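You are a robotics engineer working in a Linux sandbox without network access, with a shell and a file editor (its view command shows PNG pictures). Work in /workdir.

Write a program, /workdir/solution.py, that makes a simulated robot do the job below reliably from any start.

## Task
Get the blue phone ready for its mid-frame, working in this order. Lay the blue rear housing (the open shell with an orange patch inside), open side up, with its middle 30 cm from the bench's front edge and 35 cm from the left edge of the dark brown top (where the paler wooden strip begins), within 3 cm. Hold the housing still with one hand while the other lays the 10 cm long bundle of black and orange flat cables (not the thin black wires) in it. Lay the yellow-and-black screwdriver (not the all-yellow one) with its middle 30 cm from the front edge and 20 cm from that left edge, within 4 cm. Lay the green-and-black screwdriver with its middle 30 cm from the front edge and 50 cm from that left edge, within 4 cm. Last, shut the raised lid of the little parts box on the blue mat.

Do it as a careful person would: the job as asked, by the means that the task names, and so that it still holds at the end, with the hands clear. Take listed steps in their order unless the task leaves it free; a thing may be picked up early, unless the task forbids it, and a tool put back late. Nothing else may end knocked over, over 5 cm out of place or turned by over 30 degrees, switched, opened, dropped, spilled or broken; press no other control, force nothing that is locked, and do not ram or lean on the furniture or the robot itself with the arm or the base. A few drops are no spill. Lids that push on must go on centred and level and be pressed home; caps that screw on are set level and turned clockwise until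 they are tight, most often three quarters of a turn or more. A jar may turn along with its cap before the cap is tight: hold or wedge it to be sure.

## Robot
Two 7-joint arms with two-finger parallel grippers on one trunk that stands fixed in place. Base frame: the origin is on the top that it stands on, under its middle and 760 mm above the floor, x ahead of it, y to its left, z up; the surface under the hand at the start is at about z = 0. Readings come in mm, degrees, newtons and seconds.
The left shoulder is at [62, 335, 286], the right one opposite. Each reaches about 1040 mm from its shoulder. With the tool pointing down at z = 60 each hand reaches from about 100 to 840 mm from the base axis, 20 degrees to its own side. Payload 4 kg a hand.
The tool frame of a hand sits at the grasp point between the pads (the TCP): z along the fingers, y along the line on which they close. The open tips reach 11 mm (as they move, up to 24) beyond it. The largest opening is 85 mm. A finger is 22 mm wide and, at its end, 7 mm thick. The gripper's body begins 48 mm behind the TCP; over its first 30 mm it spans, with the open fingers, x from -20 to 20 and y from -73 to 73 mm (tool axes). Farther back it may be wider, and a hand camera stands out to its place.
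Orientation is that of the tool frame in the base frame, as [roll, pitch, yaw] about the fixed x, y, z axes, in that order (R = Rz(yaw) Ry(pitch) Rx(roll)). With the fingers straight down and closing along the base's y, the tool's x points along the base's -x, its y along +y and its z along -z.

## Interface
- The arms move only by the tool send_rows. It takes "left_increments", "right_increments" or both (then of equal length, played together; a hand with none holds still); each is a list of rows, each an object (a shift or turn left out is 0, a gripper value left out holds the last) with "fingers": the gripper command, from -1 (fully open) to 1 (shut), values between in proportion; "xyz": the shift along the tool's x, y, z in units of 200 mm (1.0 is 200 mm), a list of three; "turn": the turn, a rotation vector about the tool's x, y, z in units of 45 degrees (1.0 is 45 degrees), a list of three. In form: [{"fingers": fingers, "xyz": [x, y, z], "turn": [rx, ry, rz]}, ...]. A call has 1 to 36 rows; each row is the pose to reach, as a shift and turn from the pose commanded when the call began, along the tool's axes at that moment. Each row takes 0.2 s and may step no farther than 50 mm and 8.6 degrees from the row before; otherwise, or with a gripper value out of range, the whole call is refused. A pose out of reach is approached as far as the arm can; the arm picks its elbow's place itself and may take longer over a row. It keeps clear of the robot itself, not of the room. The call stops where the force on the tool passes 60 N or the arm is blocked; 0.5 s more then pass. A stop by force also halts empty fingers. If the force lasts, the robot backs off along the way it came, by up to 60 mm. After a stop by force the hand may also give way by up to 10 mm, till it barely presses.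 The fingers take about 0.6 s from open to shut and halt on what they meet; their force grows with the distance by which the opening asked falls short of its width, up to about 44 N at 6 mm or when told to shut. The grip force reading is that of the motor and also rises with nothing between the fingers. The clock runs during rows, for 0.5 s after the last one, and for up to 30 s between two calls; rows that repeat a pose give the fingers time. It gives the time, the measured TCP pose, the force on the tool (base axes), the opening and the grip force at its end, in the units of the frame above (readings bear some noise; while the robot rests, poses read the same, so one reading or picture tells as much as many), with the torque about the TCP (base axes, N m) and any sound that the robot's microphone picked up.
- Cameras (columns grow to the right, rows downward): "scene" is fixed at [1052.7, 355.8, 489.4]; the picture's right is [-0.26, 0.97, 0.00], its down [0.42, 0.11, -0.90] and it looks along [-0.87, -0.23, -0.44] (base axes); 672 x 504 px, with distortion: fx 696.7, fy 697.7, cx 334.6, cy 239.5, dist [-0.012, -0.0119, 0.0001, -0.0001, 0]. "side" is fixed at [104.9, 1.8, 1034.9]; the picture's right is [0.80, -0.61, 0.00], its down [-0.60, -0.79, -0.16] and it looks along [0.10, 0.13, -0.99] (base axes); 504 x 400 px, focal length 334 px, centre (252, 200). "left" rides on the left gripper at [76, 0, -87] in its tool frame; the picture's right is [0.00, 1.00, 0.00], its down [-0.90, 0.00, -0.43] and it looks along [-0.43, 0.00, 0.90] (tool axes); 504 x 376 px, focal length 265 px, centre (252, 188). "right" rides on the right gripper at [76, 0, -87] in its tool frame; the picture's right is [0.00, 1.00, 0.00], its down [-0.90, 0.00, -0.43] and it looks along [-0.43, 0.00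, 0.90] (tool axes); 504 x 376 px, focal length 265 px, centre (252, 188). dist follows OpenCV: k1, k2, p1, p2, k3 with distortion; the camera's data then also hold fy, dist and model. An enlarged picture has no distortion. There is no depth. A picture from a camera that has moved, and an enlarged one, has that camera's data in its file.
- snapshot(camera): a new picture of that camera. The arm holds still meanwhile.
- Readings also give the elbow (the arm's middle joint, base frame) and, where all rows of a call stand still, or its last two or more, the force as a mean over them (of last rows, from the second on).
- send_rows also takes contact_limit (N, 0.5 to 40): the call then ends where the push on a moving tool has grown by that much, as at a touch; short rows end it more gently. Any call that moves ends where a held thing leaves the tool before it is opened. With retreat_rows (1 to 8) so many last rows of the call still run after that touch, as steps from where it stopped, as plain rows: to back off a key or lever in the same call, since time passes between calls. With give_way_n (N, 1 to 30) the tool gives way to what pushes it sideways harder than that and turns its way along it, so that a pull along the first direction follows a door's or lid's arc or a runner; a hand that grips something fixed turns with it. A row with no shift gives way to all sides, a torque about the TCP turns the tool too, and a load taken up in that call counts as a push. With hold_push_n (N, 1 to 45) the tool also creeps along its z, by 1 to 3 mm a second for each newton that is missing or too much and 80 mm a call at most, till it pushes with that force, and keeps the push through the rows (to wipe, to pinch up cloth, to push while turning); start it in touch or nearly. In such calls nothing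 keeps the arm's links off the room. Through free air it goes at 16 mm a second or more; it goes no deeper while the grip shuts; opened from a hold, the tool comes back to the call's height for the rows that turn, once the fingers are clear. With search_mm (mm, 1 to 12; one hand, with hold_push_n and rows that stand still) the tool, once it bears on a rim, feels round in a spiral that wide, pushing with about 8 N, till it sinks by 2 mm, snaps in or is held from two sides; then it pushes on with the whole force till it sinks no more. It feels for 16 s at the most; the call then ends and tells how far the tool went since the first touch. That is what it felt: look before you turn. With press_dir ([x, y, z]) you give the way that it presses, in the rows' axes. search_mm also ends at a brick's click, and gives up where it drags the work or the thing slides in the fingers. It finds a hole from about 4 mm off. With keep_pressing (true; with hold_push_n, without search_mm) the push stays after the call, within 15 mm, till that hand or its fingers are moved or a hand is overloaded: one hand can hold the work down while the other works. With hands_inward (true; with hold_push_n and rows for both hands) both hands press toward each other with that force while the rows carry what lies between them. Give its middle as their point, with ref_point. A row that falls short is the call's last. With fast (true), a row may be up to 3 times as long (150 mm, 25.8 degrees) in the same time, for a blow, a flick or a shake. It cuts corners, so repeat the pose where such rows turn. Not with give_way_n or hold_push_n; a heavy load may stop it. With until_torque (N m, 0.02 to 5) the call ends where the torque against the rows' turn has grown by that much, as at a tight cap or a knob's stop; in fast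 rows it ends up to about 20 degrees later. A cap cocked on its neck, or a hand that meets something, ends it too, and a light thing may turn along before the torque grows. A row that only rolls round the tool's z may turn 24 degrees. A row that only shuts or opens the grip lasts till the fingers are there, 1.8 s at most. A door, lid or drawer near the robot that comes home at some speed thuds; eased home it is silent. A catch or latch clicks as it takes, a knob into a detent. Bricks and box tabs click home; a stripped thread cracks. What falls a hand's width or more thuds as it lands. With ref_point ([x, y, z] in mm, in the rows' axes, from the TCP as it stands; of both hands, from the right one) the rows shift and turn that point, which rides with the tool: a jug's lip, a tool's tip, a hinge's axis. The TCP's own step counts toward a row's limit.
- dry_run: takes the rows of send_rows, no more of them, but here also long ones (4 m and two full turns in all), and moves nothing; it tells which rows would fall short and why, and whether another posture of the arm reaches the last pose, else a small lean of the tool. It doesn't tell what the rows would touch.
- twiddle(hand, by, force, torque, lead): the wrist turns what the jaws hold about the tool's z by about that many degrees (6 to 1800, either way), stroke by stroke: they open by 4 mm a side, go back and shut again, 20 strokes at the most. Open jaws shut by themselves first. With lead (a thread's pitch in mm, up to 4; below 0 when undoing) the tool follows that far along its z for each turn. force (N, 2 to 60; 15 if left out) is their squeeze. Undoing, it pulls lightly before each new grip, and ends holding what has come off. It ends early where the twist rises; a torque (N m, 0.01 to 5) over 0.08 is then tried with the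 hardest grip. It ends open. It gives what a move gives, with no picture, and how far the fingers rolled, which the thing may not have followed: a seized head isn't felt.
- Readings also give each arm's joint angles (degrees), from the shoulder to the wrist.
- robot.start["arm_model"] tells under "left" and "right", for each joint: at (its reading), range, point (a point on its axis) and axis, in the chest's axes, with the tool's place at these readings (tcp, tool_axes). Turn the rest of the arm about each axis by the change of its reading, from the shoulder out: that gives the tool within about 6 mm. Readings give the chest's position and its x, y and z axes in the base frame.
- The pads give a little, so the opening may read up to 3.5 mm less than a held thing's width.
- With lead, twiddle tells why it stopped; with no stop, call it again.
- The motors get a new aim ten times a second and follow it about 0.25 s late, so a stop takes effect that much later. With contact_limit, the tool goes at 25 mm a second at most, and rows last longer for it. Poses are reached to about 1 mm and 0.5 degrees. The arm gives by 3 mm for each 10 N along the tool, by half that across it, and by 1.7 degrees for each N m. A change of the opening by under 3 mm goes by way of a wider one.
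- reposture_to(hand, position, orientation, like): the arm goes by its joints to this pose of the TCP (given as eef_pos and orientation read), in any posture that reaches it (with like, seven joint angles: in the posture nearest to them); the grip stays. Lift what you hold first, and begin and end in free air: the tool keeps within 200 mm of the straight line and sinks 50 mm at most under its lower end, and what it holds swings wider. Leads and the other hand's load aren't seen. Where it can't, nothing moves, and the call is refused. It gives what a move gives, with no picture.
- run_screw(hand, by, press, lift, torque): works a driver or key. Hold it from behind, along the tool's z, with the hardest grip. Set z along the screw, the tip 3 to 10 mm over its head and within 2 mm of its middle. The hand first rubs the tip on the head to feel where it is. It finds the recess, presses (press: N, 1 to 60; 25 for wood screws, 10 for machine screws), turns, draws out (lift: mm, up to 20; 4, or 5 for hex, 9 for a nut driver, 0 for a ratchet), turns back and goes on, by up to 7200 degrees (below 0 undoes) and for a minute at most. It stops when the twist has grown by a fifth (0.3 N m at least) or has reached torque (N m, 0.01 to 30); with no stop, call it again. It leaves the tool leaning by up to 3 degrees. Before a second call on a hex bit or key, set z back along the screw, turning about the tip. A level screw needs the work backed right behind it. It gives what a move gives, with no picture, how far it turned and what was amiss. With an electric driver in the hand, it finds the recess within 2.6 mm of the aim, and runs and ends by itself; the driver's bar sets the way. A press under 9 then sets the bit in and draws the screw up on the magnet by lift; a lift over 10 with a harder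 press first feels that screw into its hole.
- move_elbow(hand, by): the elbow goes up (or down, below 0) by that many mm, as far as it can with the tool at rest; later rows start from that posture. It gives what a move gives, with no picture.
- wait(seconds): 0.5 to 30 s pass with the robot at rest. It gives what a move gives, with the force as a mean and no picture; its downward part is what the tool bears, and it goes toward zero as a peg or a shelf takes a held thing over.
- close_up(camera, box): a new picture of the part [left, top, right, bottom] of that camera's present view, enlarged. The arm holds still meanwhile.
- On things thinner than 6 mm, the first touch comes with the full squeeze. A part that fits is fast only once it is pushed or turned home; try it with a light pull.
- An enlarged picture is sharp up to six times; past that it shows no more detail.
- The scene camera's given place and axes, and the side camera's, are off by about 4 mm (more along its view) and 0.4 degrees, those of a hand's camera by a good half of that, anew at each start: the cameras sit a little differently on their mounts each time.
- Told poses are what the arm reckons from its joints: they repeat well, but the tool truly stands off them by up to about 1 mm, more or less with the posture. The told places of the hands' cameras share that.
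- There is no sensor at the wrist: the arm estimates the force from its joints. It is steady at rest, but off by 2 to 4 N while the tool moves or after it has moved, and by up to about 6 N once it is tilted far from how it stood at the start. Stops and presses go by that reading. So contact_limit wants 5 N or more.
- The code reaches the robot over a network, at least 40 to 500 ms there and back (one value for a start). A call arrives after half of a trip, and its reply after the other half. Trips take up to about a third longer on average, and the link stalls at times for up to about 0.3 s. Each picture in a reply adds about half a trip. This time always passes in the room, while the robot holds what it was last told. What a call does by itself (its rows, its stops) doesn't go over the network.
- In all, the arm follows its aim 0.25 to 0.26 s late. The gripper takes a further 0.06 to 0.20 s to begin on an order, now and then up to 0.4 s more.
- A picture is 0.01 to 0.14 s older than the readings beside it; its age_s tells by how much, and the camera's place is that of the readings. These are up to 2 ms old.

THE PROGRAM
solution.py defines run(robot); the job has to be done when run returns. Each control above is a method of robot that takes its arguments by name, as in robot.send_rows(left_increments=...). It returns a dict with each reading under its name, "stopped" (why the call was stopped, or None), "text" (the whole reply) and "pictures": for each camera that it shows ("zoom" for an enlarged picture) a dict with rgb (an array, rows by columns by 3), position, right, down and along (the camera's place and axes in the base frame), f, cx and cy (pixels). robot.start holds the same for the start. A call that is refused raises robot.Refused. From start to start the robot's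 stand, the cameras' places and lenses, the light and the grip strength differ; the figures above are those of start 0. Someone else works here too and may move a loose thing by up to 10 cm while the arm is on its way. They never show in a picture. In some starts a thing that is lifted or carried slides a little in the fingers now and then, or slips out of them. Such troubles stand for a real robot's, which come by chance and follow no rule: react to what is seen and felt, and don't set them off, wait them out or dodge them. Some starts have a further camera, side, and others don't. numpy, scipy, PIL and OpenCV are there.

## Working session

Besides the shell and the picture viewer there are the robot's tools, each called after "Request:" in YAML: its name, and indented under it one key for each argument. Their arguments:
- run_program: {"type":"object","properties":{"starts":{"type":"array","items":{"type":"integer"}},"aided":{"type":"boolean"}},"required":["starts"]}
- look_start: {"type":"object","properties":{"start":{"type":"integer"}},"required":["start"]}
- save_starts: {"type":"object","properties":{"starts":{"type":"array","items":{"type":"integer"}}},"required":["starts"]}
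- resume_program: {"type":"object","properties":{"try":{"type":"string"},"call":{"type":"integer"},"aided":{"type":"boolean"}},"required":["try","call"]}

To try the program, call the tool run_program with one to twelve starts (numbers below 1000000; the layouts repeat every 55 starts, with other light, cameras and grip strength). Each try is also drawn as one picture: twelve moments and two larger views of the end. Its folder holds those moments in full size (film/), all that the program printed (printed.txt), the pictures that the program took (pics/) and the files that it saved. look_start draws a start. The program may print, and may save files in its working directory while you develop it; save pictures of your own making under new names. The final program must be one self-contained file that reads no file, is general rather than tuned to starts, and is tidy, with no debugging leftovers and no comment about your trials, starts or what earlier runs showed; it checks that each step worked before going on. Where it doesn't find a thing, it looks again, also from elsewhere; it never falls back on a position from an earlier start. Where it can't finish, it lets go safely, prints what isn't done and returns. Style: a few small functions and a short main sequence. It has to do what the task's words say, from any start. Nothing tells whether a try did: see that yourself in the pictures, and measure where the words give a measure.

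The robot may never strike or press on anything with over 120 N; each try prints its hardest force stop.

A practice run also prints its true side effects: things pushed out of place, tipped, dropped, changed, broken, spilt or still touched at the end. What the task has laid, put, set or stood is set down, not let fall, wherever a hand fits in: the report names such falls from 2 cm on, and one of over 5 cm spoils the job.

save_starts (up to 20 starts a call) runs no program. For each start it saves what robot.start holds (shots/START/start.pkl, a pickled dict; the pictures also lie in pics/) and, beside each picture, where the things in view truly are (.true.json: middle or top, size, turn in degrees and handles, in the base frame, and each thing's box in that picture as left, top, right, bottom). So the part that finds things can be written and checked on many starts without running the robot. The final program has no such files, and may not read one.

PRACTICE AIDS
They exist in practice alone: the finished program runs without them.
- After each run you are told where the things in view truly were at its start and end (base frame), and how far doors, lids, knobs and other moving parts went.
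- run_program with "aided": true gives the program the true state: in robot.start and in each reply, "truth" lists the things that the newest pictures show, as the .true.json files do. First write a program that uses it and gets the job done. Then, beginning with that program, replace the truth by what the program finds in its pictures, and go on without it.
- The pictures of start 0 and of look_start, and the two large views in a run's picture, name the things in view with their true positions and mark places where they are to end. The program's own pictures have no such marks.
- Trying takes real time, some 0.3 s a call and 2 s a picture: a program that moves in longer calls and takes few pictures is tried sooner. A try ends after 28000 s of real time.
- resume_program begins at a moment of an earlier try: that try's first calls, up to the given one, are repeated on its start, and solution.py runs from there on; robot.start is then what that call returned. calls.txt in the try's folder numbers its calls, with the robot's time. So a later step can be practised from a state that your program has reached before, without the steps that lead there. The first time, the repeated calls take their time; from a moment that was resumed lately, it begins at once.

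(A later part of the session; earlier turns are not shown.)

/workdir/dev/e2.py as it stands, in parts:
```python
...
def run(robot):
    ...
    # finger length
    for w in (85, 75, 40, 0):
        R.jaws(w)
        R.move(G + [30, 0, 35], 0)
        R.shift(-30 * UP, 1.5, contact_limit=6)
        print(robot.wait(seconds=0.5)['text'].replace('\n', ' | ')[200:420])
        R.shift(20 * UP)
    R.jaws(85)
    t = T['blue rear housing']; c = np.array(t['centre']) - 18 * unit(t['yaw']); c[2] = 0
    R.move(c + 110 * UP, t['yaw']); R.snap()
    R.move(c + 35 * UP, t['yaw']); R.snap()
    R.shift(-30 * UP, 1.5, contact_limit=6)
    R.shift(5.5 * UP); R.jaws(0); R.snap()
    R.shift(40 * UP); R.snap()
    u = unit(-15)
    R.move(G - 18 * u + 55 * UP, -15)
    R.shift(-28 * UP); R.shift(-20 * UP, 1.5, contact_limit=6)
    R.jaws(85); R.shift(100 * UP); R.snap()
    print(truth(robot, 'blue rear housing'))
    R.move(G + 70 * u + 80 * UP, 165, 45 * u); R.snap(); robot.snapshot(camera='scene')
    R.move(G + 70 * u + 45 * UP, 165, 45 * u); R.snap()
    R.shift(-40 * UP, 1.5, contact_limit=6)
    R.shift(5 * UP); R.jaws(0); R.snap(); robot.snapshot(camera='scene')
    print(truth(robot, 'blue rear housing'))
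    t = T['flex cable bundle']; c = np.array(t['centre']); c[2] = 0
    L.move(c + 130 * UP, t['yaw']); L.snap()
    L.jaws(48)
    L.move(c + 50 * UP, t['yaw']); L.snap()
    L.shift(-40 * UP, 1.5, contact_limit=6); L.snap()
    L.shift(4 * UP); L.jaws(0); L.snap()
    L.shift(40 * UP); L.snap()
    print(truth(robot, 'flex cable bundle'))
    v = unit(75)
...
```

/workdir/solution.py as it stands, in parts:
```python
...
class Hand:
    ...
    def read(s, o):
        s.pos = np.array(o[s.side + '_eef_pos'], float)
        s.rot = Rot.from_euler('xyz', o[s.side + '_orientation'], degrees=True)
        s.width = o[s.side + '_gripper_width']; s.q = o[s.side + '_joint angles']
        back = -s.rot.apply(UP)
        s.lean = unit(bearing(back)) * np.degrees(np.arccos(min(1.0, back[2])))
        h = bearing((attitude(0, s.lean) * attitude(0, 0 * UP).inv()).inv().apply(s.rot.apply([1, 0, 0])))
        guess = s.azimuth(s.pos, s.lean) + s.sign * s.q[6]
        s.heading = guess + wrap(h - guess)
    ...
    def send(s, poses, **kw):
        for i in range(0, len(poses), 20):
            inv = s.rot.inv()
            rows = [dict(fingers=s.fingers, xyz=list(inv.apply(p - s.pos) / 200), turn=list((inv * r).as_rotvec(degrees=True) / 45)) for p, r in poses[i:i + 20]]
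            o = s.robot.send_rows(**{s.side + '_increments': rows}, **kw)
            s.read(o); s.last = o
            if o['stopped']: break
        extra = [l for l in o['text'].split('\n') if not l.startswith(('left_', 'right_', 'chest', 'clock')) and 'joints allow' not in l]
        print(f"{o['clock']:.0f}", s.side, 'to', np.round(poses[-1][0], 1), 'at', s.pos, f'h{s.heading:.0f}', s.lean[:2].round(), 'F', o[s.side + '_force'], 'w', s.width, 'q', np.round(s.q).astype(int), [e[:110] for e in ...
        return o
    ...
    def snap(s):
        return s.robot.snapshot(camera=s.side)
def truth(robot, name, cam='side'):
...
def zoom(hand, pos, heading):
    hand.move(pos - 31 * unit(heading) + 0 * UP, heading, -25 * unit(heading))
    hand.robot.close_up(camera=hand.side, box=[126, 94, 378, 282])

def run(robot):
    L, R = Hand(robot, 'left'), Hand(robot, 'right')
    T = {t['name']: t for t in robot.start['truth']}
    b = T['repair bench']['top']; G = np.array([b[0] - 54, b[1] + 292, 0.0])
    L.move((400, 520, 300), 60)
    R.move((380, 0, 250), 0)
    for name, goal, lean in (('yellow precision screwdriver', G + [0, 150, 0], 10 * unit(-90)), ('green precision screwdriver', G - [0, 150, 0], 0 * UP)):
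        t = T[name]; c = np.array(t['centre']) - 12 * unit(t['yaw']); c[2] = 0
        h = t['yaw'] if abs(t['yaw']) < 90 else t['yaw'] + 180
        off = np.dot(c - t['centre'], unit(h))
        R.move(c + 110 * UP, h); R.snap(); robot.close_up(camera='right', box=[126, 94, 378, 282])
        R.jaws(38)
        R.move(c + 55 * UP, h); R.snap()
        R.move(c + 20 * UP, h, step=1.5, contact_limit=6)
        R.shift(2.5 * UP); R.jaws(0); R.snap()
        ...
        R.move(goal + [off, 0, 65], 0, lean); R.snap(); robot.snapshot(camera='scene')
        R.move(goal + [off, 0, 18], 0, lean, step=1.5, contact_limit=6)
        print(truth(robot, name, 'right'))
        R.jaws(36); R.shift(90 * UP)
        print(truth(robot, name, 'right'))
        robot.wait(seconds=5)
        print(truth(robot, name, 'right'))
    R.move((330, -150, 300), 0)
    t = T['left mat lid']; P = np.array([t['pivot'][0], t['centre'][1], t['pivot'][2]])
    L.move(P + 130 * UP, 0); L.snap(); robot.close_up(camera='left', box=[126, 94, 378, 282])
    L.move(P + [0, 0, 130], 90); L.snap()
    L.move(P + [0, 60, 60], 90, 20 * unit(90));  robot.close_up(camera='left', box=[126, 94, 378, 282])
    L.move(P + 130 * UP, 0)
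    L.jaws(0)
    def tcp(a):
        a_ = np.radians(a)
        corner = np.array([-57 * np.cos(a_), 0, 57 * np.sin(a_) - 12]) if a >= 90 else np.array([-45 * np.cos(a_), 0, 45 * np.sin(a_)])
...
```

View /workdir/v/a.png

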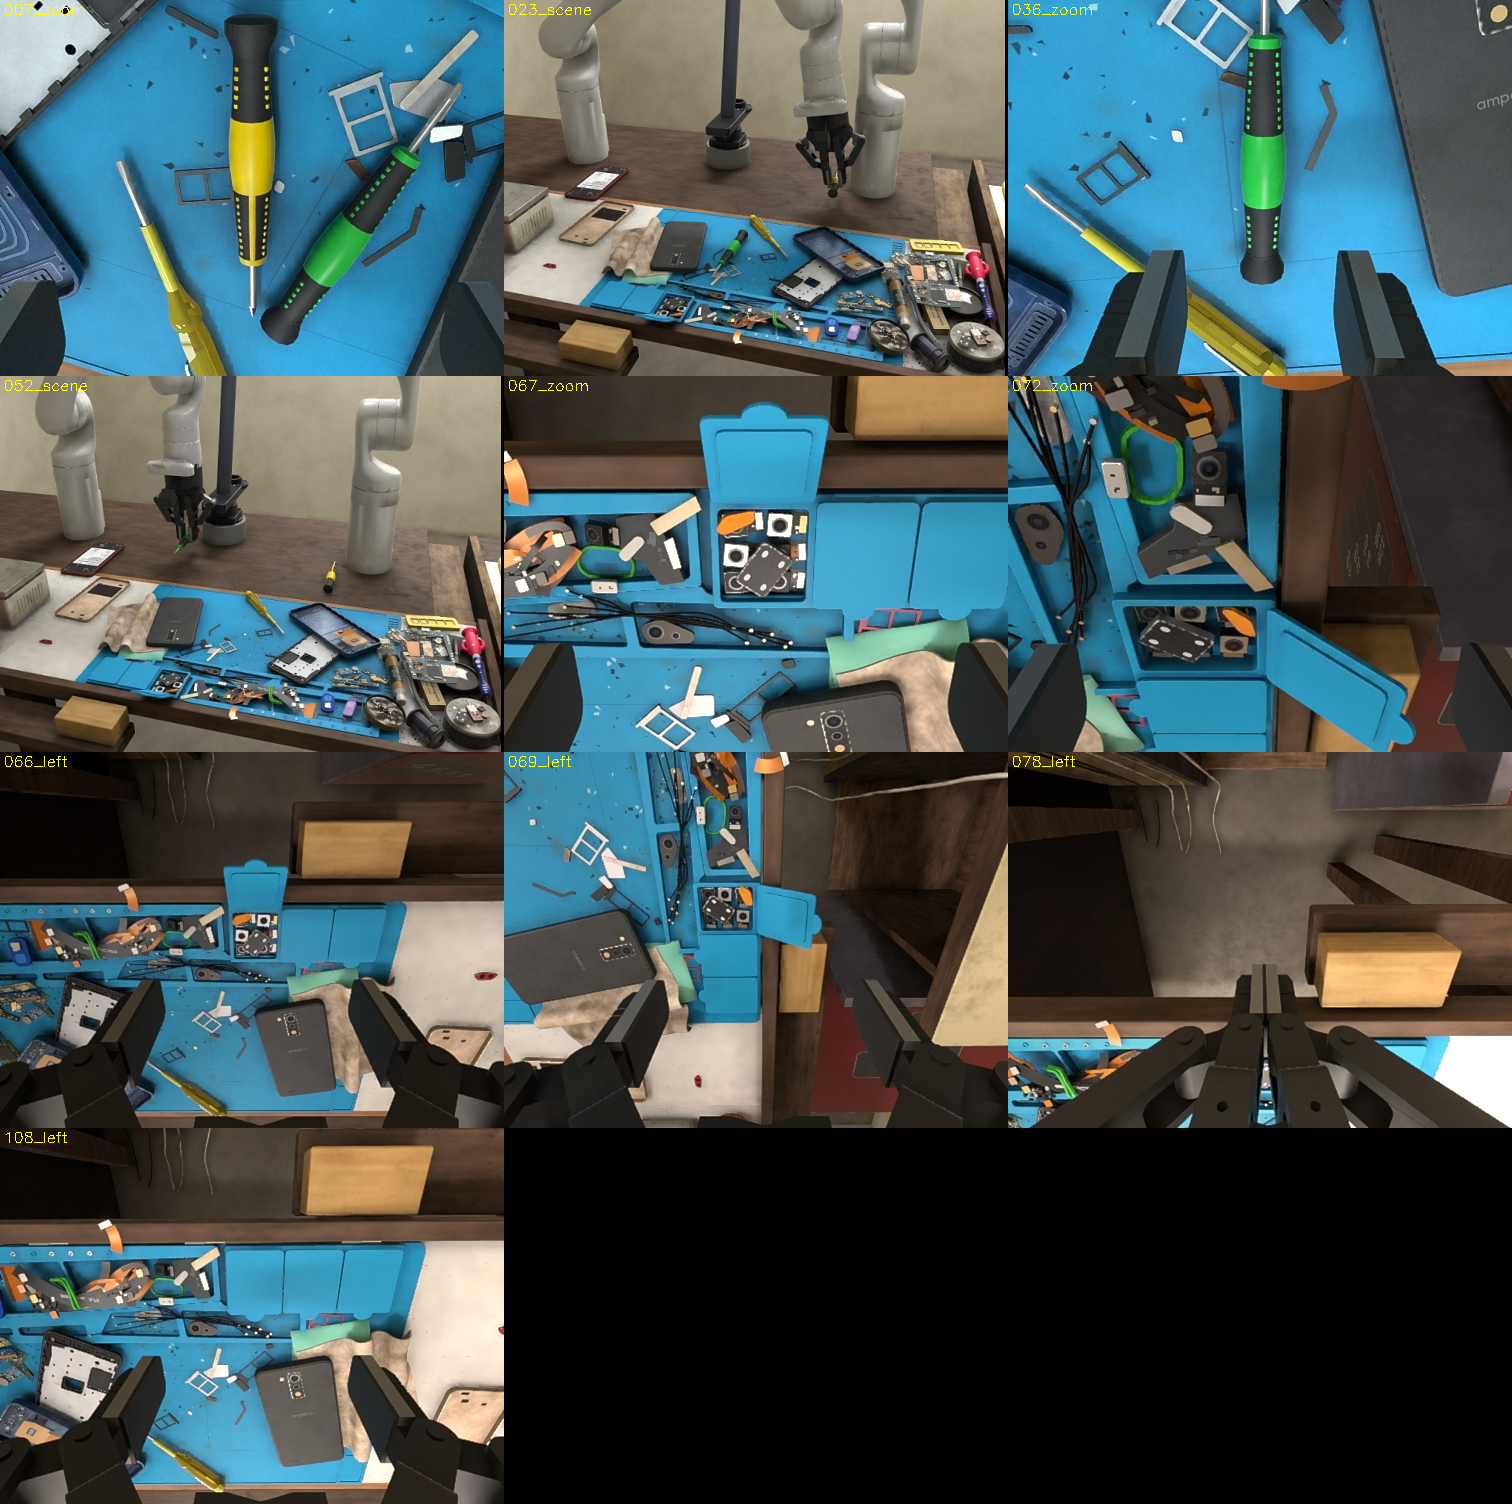

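```bash
cd /workdir; cat > dev/rect.py <<'E'
import cv2,numpy as np,json
def load(p):
    d=json.load(open(p+'.json')); d={k:np.array(v) if isinstance(v,list) else v for k,v in d.items()}
    d['rgb']=cv2.imread(p+'.png')[...,::-1].copy(); return d
def rect(pic,c,yaw,L,W,res,zf=None):
    a,b=np.meshgrid(np.arange(-L,L,res),np.arange(W,-W,-res))
    t=np.radians(yaw); z=c[2]+0*a if zf is None else zf(a,b)
    P=np.stack([c[0]+a*np.cos(t)-b*np.sin(t),c[1]+a*np.sin(t)+b*np.cos(t),z],-1)-pic['position']
    d=P@pic['along']
    u=pic['cx']+pic['f']*(P@pic['right'])/d-.5; v=pic['cy']+pic['f']*(P@pic['down'])/d-.5
    return cv2.remap(pic['rgb'],u.astype('f4'),v.astype('f4'),cv2.INTER_CUBIC)[...,::-1].copy()
def grid(im,L,W,res):
    for a in range(-int(L)//10*10,int(L)+1,10):
        x=int((a+L)/res); cv2.line(im,(x,0),(x,6),(255,255,255),1); cv2.putText(im,str(a),(x-10,18),0,.35,(255,255,255))
        for b in range(-int(W)//10*10,int(W)+1,10):
            cv2.circle(im,(x,int((W-b)/res)),1,(255,0,255),-1)
    for b in range(-int(W)//10*10,int(W)+1,10): cv2.putText(im,str(b),(0,int((W-b)/res)+4),0,.35,(255,255,255))
    return im
if __name__=='__main__':
    r=.22
    A=grid(rect(load('runs/003_start0/pics/005_zoom'),(326,290,13),48,85,45,r,lambda a,b:13+a*.07),85,45,r)
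    B=grid(rect(load('runs/003_start0/pics/008_zoom'),(518,222,13),93,85,45,r),85,45,r)
    C=grid(rect(load('runs/005_start0/pics/007_zoom'),(371,165,11),-156,85,22,r),85,22,r)
    D=grid(rect(load('runs/005_start0/pics/036_zoom'),(375,121,11),-6,85,22,r),85,22,r)
    E=grid(rect(load('runs/005_start0/pics/067_zoom'),(547,85,12),0,85,45,r,lambda a,b:12+np.maximum(a,0)*.781),85,45,r)
    F=grid(rect(load('runs/004_start0/pics/103_left'),(133,122,9),158,85,45,r),85,45,r)
    cv2.imwrite('v/a.png',np.vstack([np.hstack([A,B]),np.hstack([C,D]),np.hstack([E,F])]))
E
python3 dev/rect.py
```

```text
(no output)
```

View /workdir/v/a.png

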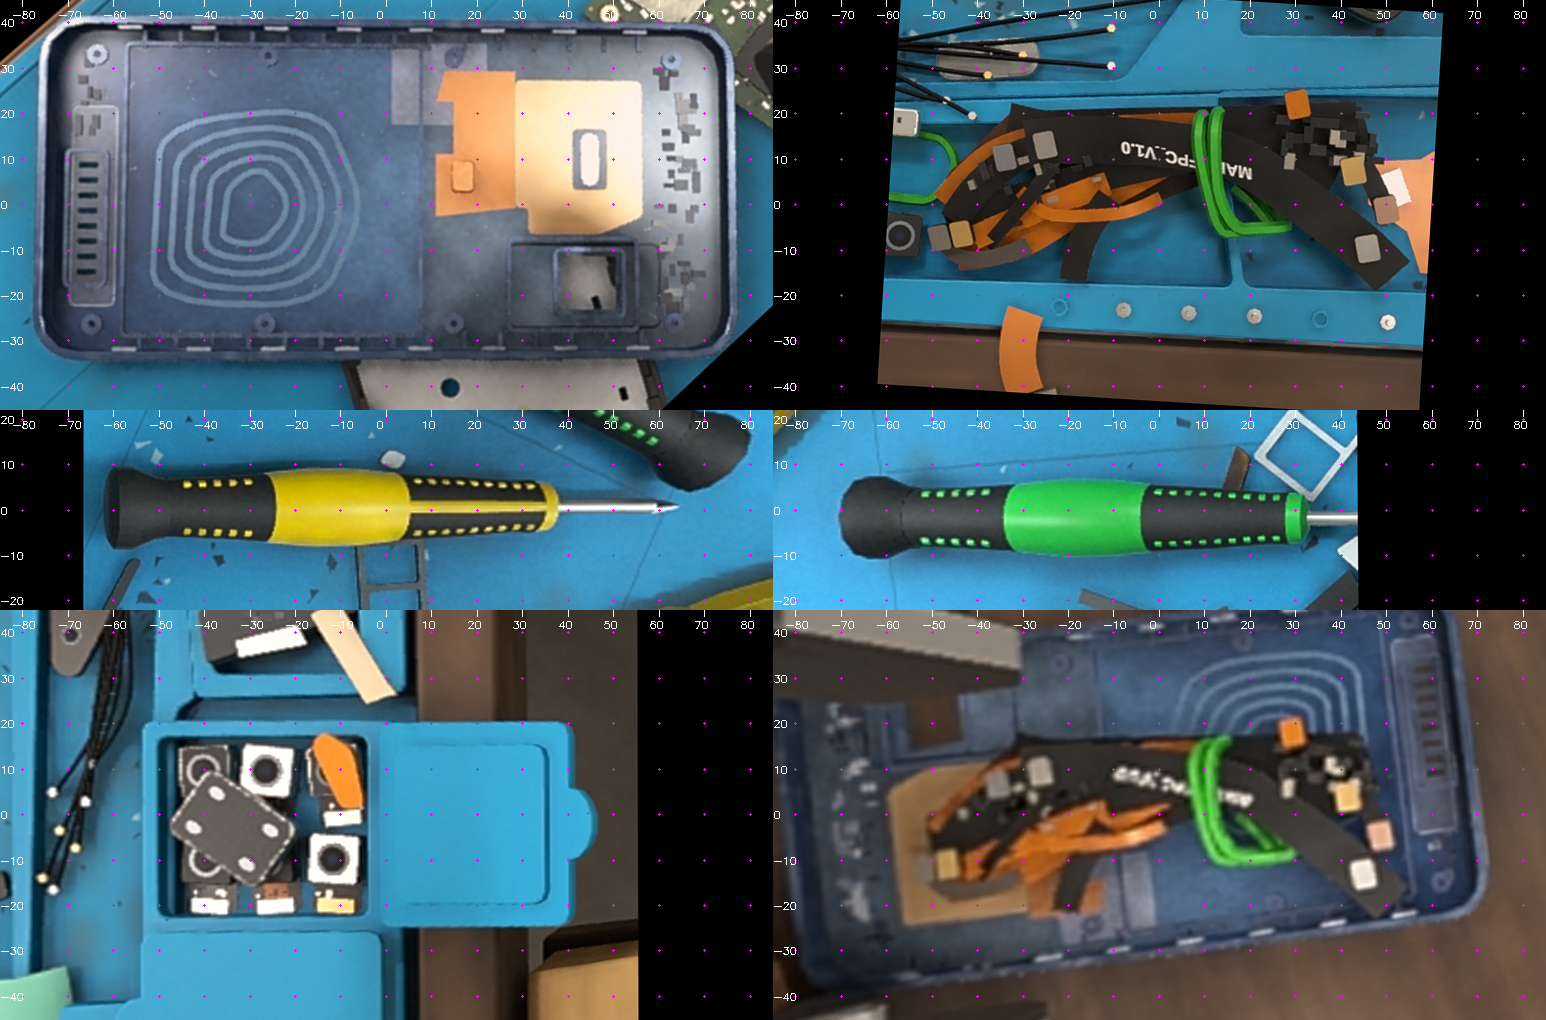

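```bash
cd /workdir; cat > dev/p1_head.py <<'E'
"""Prepares the blue phone for its mid-frame with two arms and their hand cameras.

Lengths are in mm and angles in degrees, in the robot's base frame. A thing's pose is (x, y, z, yaw).
A hand's heading is the direction in which its camera stands out from the fingers; its lean is the
horizontal vector that tells which way, and by how many degrees, the wrist leans from upright.
"""
from dataclasses import dataclass
from itertools import product

import cv2
import numpy as np
from scipy.spatial.transform import Rotation

UP = np.array([0.0, 0.0, 1.0])
UPRIGHT = np.zeros(3)


class Upset(Exception):
    """A step did not go as meant and has to be begun again."""


def wrap(angle):
    return (angle + 180.0) % 360.0 - 180.0


def unit(angle):
    return np.array([np.cos(np.radians(angle)), np.sin(np.radians(angle)), 0.0])


def bearing(vector):
    return np.degrees(np.arctan2(vector[1], vector[0]))


def flat(vector):
    return np.array([vector[0], vector[1], 0.0])


def distance(a, b):
    return np.linalg.norm(flat(a) - flat(b))


E
cat > dev/p3_hand.py <<'E'
# ---------------------------------------------------------------- moving

WRIST = 310.0                  # from the grasp point back to the wrist
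REACH = (270.0, 705.0)         # comfortable distance from shoulder to wrist
TRAVEL = 110.0                 # an empty hand at this height clears all that lies on the mat


def attitude(heading, lean):
    tilt = Rotation.from_rotvec(np.cross(UP, lean), degrees=True)
    return tilt * Rotation.from_euler("xz", [180, heading], degrees=True)


def tip_reach(opening):
    """How far the fingertips stand out beyond the grasp point."""
    return 24.0 - 13.0 * (min(opening, 85.0) / 85.0) ** 2.6


class Hand:
    def __init__(self, robot, side):
        self.robot, self.side = robot, side
        self.sign = 1 if side == "left" else -1
        self.shoulder = np.add(robot.start["arm_model"][side]["point"][1], robot.start["chest position"])
        self.fingers = -1.0
        self.camera_error = 0.0
        self.load = None
        self.read(robot.start)

    def read(self, reply):
        self.pos = np.array(reply[self.side + "_eef_pos"], float)
        self.rot = Rotation.from_euler("xyz", reply[self.side + "_orientation"], degrees=True)
        self.opening = reply[self.side + "_gripper_width"]
        back = -self.rot.apply(UP)
        self.lean = unit(bearing(back)) * np.degrees(np.arccos(min(1.0, back[2])))
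        heading = bearing((attitude(0, UPRIGHT) * attitude(0, self.lean).inv() * self.rot).apply([1, 0, 0]))
        guess = bearing(self.wrist(self.pos, self.lean)) - self.sign * reply[self.side + "_joint angles"][6]
        self.heading = guess + wrap(heading - guess)

    def wrist(self, pos, lean):
        """The wrist's place as seen from the shoulder."""
        return pos - WRIST * attitude(0, lean).apply(UP) - self.shoulder

    def eased(self, pos, lean):
        """The lean nearest to the given one that keeps the wrist within reach."""
        outward = unit(bearing(self.wrist(pos, lean)))
        for _ in range(80):
            reach = np.linalg.norm(self.wrist(pos, lean))
            if REACH[0] <= reach <= REACH[1]:
                break
            lean = lean + outward * (0.5 if reach < REACH[0] else -0.5)
        return lean

    def follow(self, poses, **options):
        """Goes through (position, rotation) pairs; tells whether a touch ended the way."""
        for first in range(0, len(poses), 20):
            back = self.rot.inv()
            rows = [{"fingers": self.fingers,
                     "xyz": (back.apply(pos - self.pos) / 200).tolist(),
                     "turn": ((back * rot).as_rotvec(degrees=True) / 45).tolist()}
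                    for pos, rot in poses[first:first + 20]]
            reply = self.robot.send_rows(**{self.side + "_increments": rows}, **options)
            self.read(reply)
            if reply["stopped"] and "as much as was asked" in reply["stopped"]:
                return True
            if reply["stopped"]:
                raise Upset(reply["stopped"])
        return False

    def move(self, pos, heading, lean=UPRIGHT):
        """Goes straight through free air, rolling the way round that the last joint allows."""
        pos = np.array(pos, float)
        lean = self.eased(pos, lean)
        ahead = bearing(self.wrist(pos, lean))
        turn = ahead + wrap(heading - ahead) - self.heading
        count = int(max(np.linalg.norm(pos - self.pos) / 35,
                        (abs(turn) + np.linalg.norm(lean - self.lean) + 12) / 6.5))
        poses = []
        for t in np.linspace(0, 1, count + 1)[1:]:
            at = self.pos + t * (pos - self.pos)
            poses.append((at, attitude(self.heading + t * turn, self.eased(at, self.lean + t * (lean - self.lean)))))
        self.follow(poses + poses[-1:])
        if np.linalg.norm(self.pos - pos) > 6 or (self.rot.inv() * poses[-1][1]).magnitude() > 0.07:
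            raise Upset(f"the {self.side} hand can't reach {pos.round()}")

    def slide(self, pos, step=20.0, **options):
        """Goes straight to pos without turning."""
        count = int(np.linalg.norm(pos - self.pos) / step) + 1
        return self.follow([(at, self.rot) for at in np.linspace(self.pos, pos, count + 1)[1:]], **options)

    def rise(self, height):
        if self.pos[2] < height - 3:
            self.slide(flat(self.pos) + height * UP)

    def touch_down(self, place):
        """Sinks slowly toward place until the fingers or their load bear on something."""
        tilt = np.radians(np.linalg.norm(self.lean))
        lowest = tip_reach(self.opening) * np.cos(tilt) + 11 * np.sin(tilt)
        if not self.slide(flat(place) + (lowest - 4) * UP, step=1.5, contact_limit=6):
            raise Upset("felt nothing under the hand")
        return self.pos[2] - lowest

    def jaws(self, opening):
        self.fingers = float(np.clip(1 - opening / 42.5, -1, 1))
        self.follow([(self.pos, self.rot)] * 4)

    def look(self):
        picture = dict(self.robot.snapshot(camera=self.side)["pictures"][self.side], opening=self.opening)
        picture["position"] = picture["position"] - self.rot.apply([0, self.camera_error, 0])
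        return picture

    def park(self):
        self.rise(TRAVEL)
        self.move([380, 530, 300] if self.side == "left" else [300, -170, 300], 30)


E
cat > dev/p2_aided.py <<'E'
@dataclass
class Thing:
    name: str
    opening: float
    width: tuple
    grips: tuple
    side: float = 0.0
    gap: float = 1.0
    pose: np.ndarray = None


HOUSING = Thing("blue rear housing", 85, (70, 79), (-32, -16, 0, 16, 32))
CABLES = Thing("flex cable bundle", 44, (12, 36), (0, 8, -8), side=7)
YELLOW = Thing("yellow precision screwdriver", 38, (10, 22), (-14, -22, -6), gap=2.5)
GREEN = Thing("green precision screwdriver", 38, (10, 22), (-14, -22, -6), gap=2.5)
LID = Thing("left mat lid", 0, (), ())


def match(picture, thing):
    for t in LOG.truth:
        if t["name"] == thing.name:
            pose = np.array([t["pivot"][0], t["centre"][1], 12, 0] if thing is LID else t["centre"] + [t["yaw"]], float)
            if thing is LID and t["now"] < 100:
                return None
            d = pose[:3] - picture["position"]
            u, v = (picture["f"] * d @ picture[k] / (d @ picture["along"]) for k in ("right", "down"))
            if abs(u) < 230 and -170 < v < 150:
                return pose


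def clutter(picture, thing, pose, along):
    return 0.01 * thing.grips.index(along)


def calibrate(hand):
    hand.jaws(0)
    hand.look()
    hand.jaws(85)


def find_bench(left, right):
    left.move([300, 470, 270], 10, 10 * unit(10))
    left.look()
    right.move([150, -140, 330], 0, 25 * unit(0))
    right.look()
    top = [t for t in LOG.truth0 if t["name"] == "repair bench"][0]["top"]
    return lambda depth, across: np.array([top[0] - 354 + depth, top[1] + 642 - across, 0.0])


E
cat > dev/p4_job.py <<'E'
# ---------------------------------------------------------------- picking and laying

HOUSING_YAW = -15.0            # lays the housing so that the two hands can share it
VIEWS = [(430, 200, 230), (570, 200, 230), (290, 130, 230), (430, 20, 230), (570, 20, 230),
         (430, 340, 230), (570, 340, 230), (200, -20, 230), (230, 200, 230)]


def see(hand, thing, place, heading=0.0):
    """Looks for the thing from above place and notes where it lies."""
    hand.rise(TRAVEL)
    hand.move(place, heading)
    pose = match(hand.look(), thing)
    if pose is not None:
        thing.pose = pose
    return pose


def find(hand, thing):
    """Looks where the thing was last seen, then all over the bench."""
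    last = [] if thing.pose is None else [flat(thing.pose) + 170 * UP]
    for place in last + VIEWS:
        if see(hand, thing, place) is not None:
            return thing.pose
    raise Upset(f"can't see the {thing.name}")


def strain(hand, pos, heading, lean):
    """How awkward a pose is for the arm."""
    wrist = hand.wrist(pos, lean)
    reach = np.linalg.norm(wrist)
    roll = abs(wrap(heading - bearing(wrist)))
    return 2 * max(0, REACH[0] - reach, reach - REACH[1]) + max(0, roll - 130) + 0.02 * roll + np.linalg.norm(lean)


def grip_point(thing, pose, along):
    return flat(pose) + along * unit(pose[3]) + thing.side * unit(pose[3] + 90)


def line_up(hand, thing, choice):
    """Brings the open fingers just over the thing, looking again until it stays put."""
    pose, along, height = find(hand, thing), thing.grips[0], TRAVEL
    for _ in range(7):
        spot = grip_point(thing, pose, along)
        heading, pitch = min(product((pose[3], pose[3] + 180), (0, 8, -8, 16, -16, 24, -24)),
                             key=lambda way: strain(hand, spot + 25 * UP, way[0], way[1] * unit(way[0])))
        hand.rise(height)
        hand.move(spot + height * UP, heading, pitch * unit(heading))
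        picture = hand.look()
        seen = match(picture, thing)
        if seen is None:
            pose, height = find(hand, thing), TRAVEL
            continue
        shift, turn = distance(seen, pose), abs(wrap(seen[3] - pose[3]))
        pose = thing.pose = seen
        if height < TRAVEL and shift < 5 and turn < 4:
            return grip_point(thing, pose, along), along, pitch
        if height == TRAVEL and shift < 25 and turn < 25:
            ranked = sorted(thing.grips, key=lambda grip: clutter(picture, thing, pose, grip))
            along, height = ranked[choice % len(ranked)], tip_reach(thing.opening) + 32
            hand.jaws(thing.opening)
        else:
            height = TRAVEL
    raise Upset(f"can't line up with the {thing.name}")


def close_on(hand, thing, spot):
    """Feels for what the thing lies on, shuts the fingers just above that and checks the width."""
    hand.slide(spot + (hand.pos[2] - 8) * UP)
    hand.touch_down(spot)
    growth = (tip_reach(np.mean(thing.width)) - tip_reach(hand.opening)) * -hand.rot.apply(UP)[2]
    hand.slide(spot + (hand.pos[2] + growth + thing.gap) * UP)
    hand.jaws(0)
    hand.load = thing
    check_grip(hand)


def check_grip(hand):
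    if not hand.load.width[0] <= hand.opening <= hand.load.width[1]:
        raise Upset(f"the fingers don't hold the {hand.load.name}")


def pick(hand, thing, choice):
    """Lifts the thing; returns the grasp point as seen from its middle, along and across the hand, and the pitch."""
    spot, along, pitch = line_up(hand, thing, choice)
    close_on(hand, thing, spot)
    offset = spot - flat(thing.pose)
    hand.slide(hand.pos + 36 * UP, step=10)
    check_grip(hand)
    return offset @ unit(hand.heading), offset @ unit(hand.heading + 90), pitch


def release(hand):
    thing, hand.load = hand.load, None
    hand.jaws(max(thing.opening, hand.opening))
    hand.rise(TRAVEL)


def put(hand, goal, heading, grip, roll=0.0):
    """Carries the load low to goal, sets it down and lets go."""
    along, across, pitch = grip
    spot = goal + along * unit(heading) + across * unit(heading + 90)
    hand.move(spot + hand.pos[2] * UP, heading, pitch * unit(heading) + roll * unit(heading + 90))
    check_grip(hand)
    hand.load.pose = np.append(goal, heading)
    hand.slide(spot + (tip_reach(hand.opening) + 18) * UP)
    hand.touch_down(spot)
    release(hand)


def lay(hand, thing, goal, heading, choice, roll=0.0):
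    put(hand, goal, heading, pick(hand, thing, choice), roll)


def let_go(hand):
    """Sets down whatever the hand still holds, where it is, and draws back."""
    try:
        if hand.load is not None and hand.opening > 5:
            hand.touch_down(hand.pos)
    except Upset as trouble:
        print(trouble)
    if hand.load is not None:
        release(hand)
    hand.park()


# ---------------------------------------------------------------- the steps

def lies_at(hand, thing, goal, within):
    hand.jaws(85)
    pose = see(hand, thing, goal + [30, -20, 150])
    return pose is not None and distance(pose, goal) < within


def lay_housing(right, goal, choice):
    lay(right, HOUSING, goal, HOUSING_YAW, choice)
    if not lies_at(right, HOUSING, goal, 15):
        raise Upset("the housing is not at its place")


def hold_housing(right, goal):
    """Grips the housing by its far end, leaning well away from it."""
    pose = HOUSING.pose
    for height in (90, 45):
        axis = unit(HOUSING_YAW + wrap(2 * (pose[3] - HOUSING_YAW)) / 2)
        right.move(flat(pose) + 70 * axis + height * UP, bearing(-axis), 45 * axis)
        pose = match(right.look(), HOUSING)
        if pose is None or distance(pose, HOUSING.pose) > 10:
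            raise Upset("the housing has moved")
        HOUSING.pose = pose
    close_on(right, HOUSING, flat(pose) + 70 * axis)
    return axis


def lay_cables(left, right, goal, choice):
    axis = unit(HOUSING_YAW)
    right.move(goal + 200 * axis + [0, -100, 200], bearing(-axis) - 20, 30 * axis)
    grip = pick(left, CABLES, choice)
    axis = hold_housing(right, goal)
    middle, aside = flat(HOUSING.pose) - 10 * axis, np.cross(UP, axis)
    height = left.pos[2] * UP
    left.move(middle + 140 * axis + 190 * aside + height, bearing(-axis) + 70)
    left.move(middle + 100 * aside + height, bearing(-axis) + 20)
    put(left, middle, bearing(-axis), grip)
    left.move(middle + 100 * aside + 200 * UP, bearing(-axis) + 40)
    match(right.look(), CABLES)
    left.park()
    release(right)
    if not lies_at(right, CABLES, goal, 30):
        raise Upset("the cables are not in the housing")


def lay_screwdriver(right, thing, goal, choice):
    lay(right, thing, goal, 0.0, choice, roll=-10.0 if thing is YELLOW else 0.0)
    if not lies_at(right, thing, goal, 22):
        raise Upset(f"the {thing.name} is not at its place")


def shut_lid(left, right, choice):
    right.park()
    find(left, LID)
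    hinge = see(left, LID, flat(LID.pose) + 140 * UP)
    back = unit(hinge[3])

    def pusher(angle):
        cos, sin = unit(angle)[:2]
        out, up = (-57 * cos, 57 * sin - 12) if angle > 90 else (-45 * cos, 45 * sin + 2 * cos)
        return hinge[:3] + (out + 11 + 2 * sin) * back + (up + 24) * UP

    left.jaws(0)
    left.move(pusher(142) + 16 * back + 50 * UP, hinge[3])
    left.slide(pusher(142) + 16 * back, contact_limit=8)
    left.follow([(pusher(angle), left.rot) for angle in range(142, 8, -4)], contact_limit=12)
    left.slide(left.pos - 20 * UP, step=1, contact_limit=6)
    left.look()
    left.slide(left.pos - 8 * UP, step=0.5, contact_limit=12)
    left.look()
    left.rise(TRAVEL)
    left.jaws(85)
    see(left, LID, flat(LID.pose) + 140 * UP)


def run(robot):
    left, right = Hand(robot, "left"), Hand(robot, "right")
    for hand in (left, right):
        hand.rise(270)
        hand.park()
        calibrate(hand)
    place = find_bench(left, right)
    left.park()
    steps = [("housing", lambda choice: lay_housing(right, place(300, 350), choice)),
             ("cables", lambda choice: lay_cables(left, right, place(300, 350), choice)),
             ("yellow", lambda choice: lay_screwdriver(right, YELLOW, place(300, 200), choice)),
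             ("green", lambda choice: lay_screwdriver(right, GREEN, place(300, 500), choice)),
             ("lid", lambda choice: shut_lid(left, right, choice))]
    for name, step in steps:
        for choice in range(4):
            try:
                step(choice)
                break
            except Upset as trouble:
                print("UPSET", name, trouble)
                let_go(left)
                let_go(right)
    left.park()
E
cat > dev/p9_log.py <<'E'


# ---- development logging
import pickle


class Logged:
    def __init__(self):
        self.truth = self.truth0 = None
        self.n = 0
        self.known = {}

    def bind(self, robot):
        self.robot, self.start, self.Refused = robot, robot.start, robot.Refused
        self.truth = self.truth0 = robot.start.get("truth")
        self.shots = []
        return self

    def note(self, out):
        if "truth" in out and out["pictures"]:
            self.truth = out["truth"]
            for t in self.truth:
                if t["name"] in ("blue rear housing", "flex cable bundle", "yellow precision screwdriver", "green precision screwdriver", "left mat lid"):
                    now = (t["centre"], t.get("yaw", t.get("now")), t.get("tilt"))
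                    old = self.known.get(t["name"])
                    if old is None or np.abs(np.subtract(now[0], old[0])).max() > 1.5 or abs(now[1] - old[1]) > 0.4 + (t.get("now") is None):
                        print("      truth", t["name"], *now)
                        self.known[t["name"]] = now

    def __getattr__(self, name):
        def call(**kw):
            self.n += 1
            out = getattr(self.robot, name)(**kw)
            if name in ("snapshot", "close_up"):
                side = kw["camera"]
                print(self.n, name, side)
                keep = {k: v for k, v in out.items() if k != "text"}
                keep["pictures"] = {c: dict(p, rgb=cv2.imencode(".png", p["rgb"])[1]) for c, p in out["pictures"].items()}
                keep["call"], keep["camera"], keep["state"] = self.n, side, getattr(self, "state", None)
                self.shots.append(keep)
            else:
                self.state = {k: v for k, v in out.items() if k not in ("text", "pictures", "truth")}
                side = kw.get("hand") or ("left" if "left_increments" in kw else "right")
                extra = [l[:150] for l in out["text"].split("\n") if not l.startswith(("left_", "right_", "chest", "clock")) and "joints allow" not in l]
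                extra = ["touch" if "as much as was asked" in e else e for e in extra]
                print(self.n, f"{out['clock']:.0f}s", side[0].upper(), out[side + "_eef_pos"], np.round(out[side + "_orientation"]).astype(int).tolist(), "F", np.round(out[side + "_force"]).astype(int).tolist(),
                      "w", out[side + "_gripper_width"], "q", np.round(out[side + "_joint angles"]).astype(int).tolist(), *extra)
            self.note(out)
            return out
        return call


LOG = Logged()
_run = run


def run(robot):
    try:
        _run(LOG.bind(robot))
    finally:
        pickle.dump({"shots": LOG.shots, "truth0": LOG.truth0}, open("shots.pkl", "wb"))
E
cat dev/p1_head.py dev/p2_aided.py dev/p3_hand.py dev/p4_job.py dev/p9_log.py > solution.py; python3 -c "import solution"
```

```text
(no output)
```

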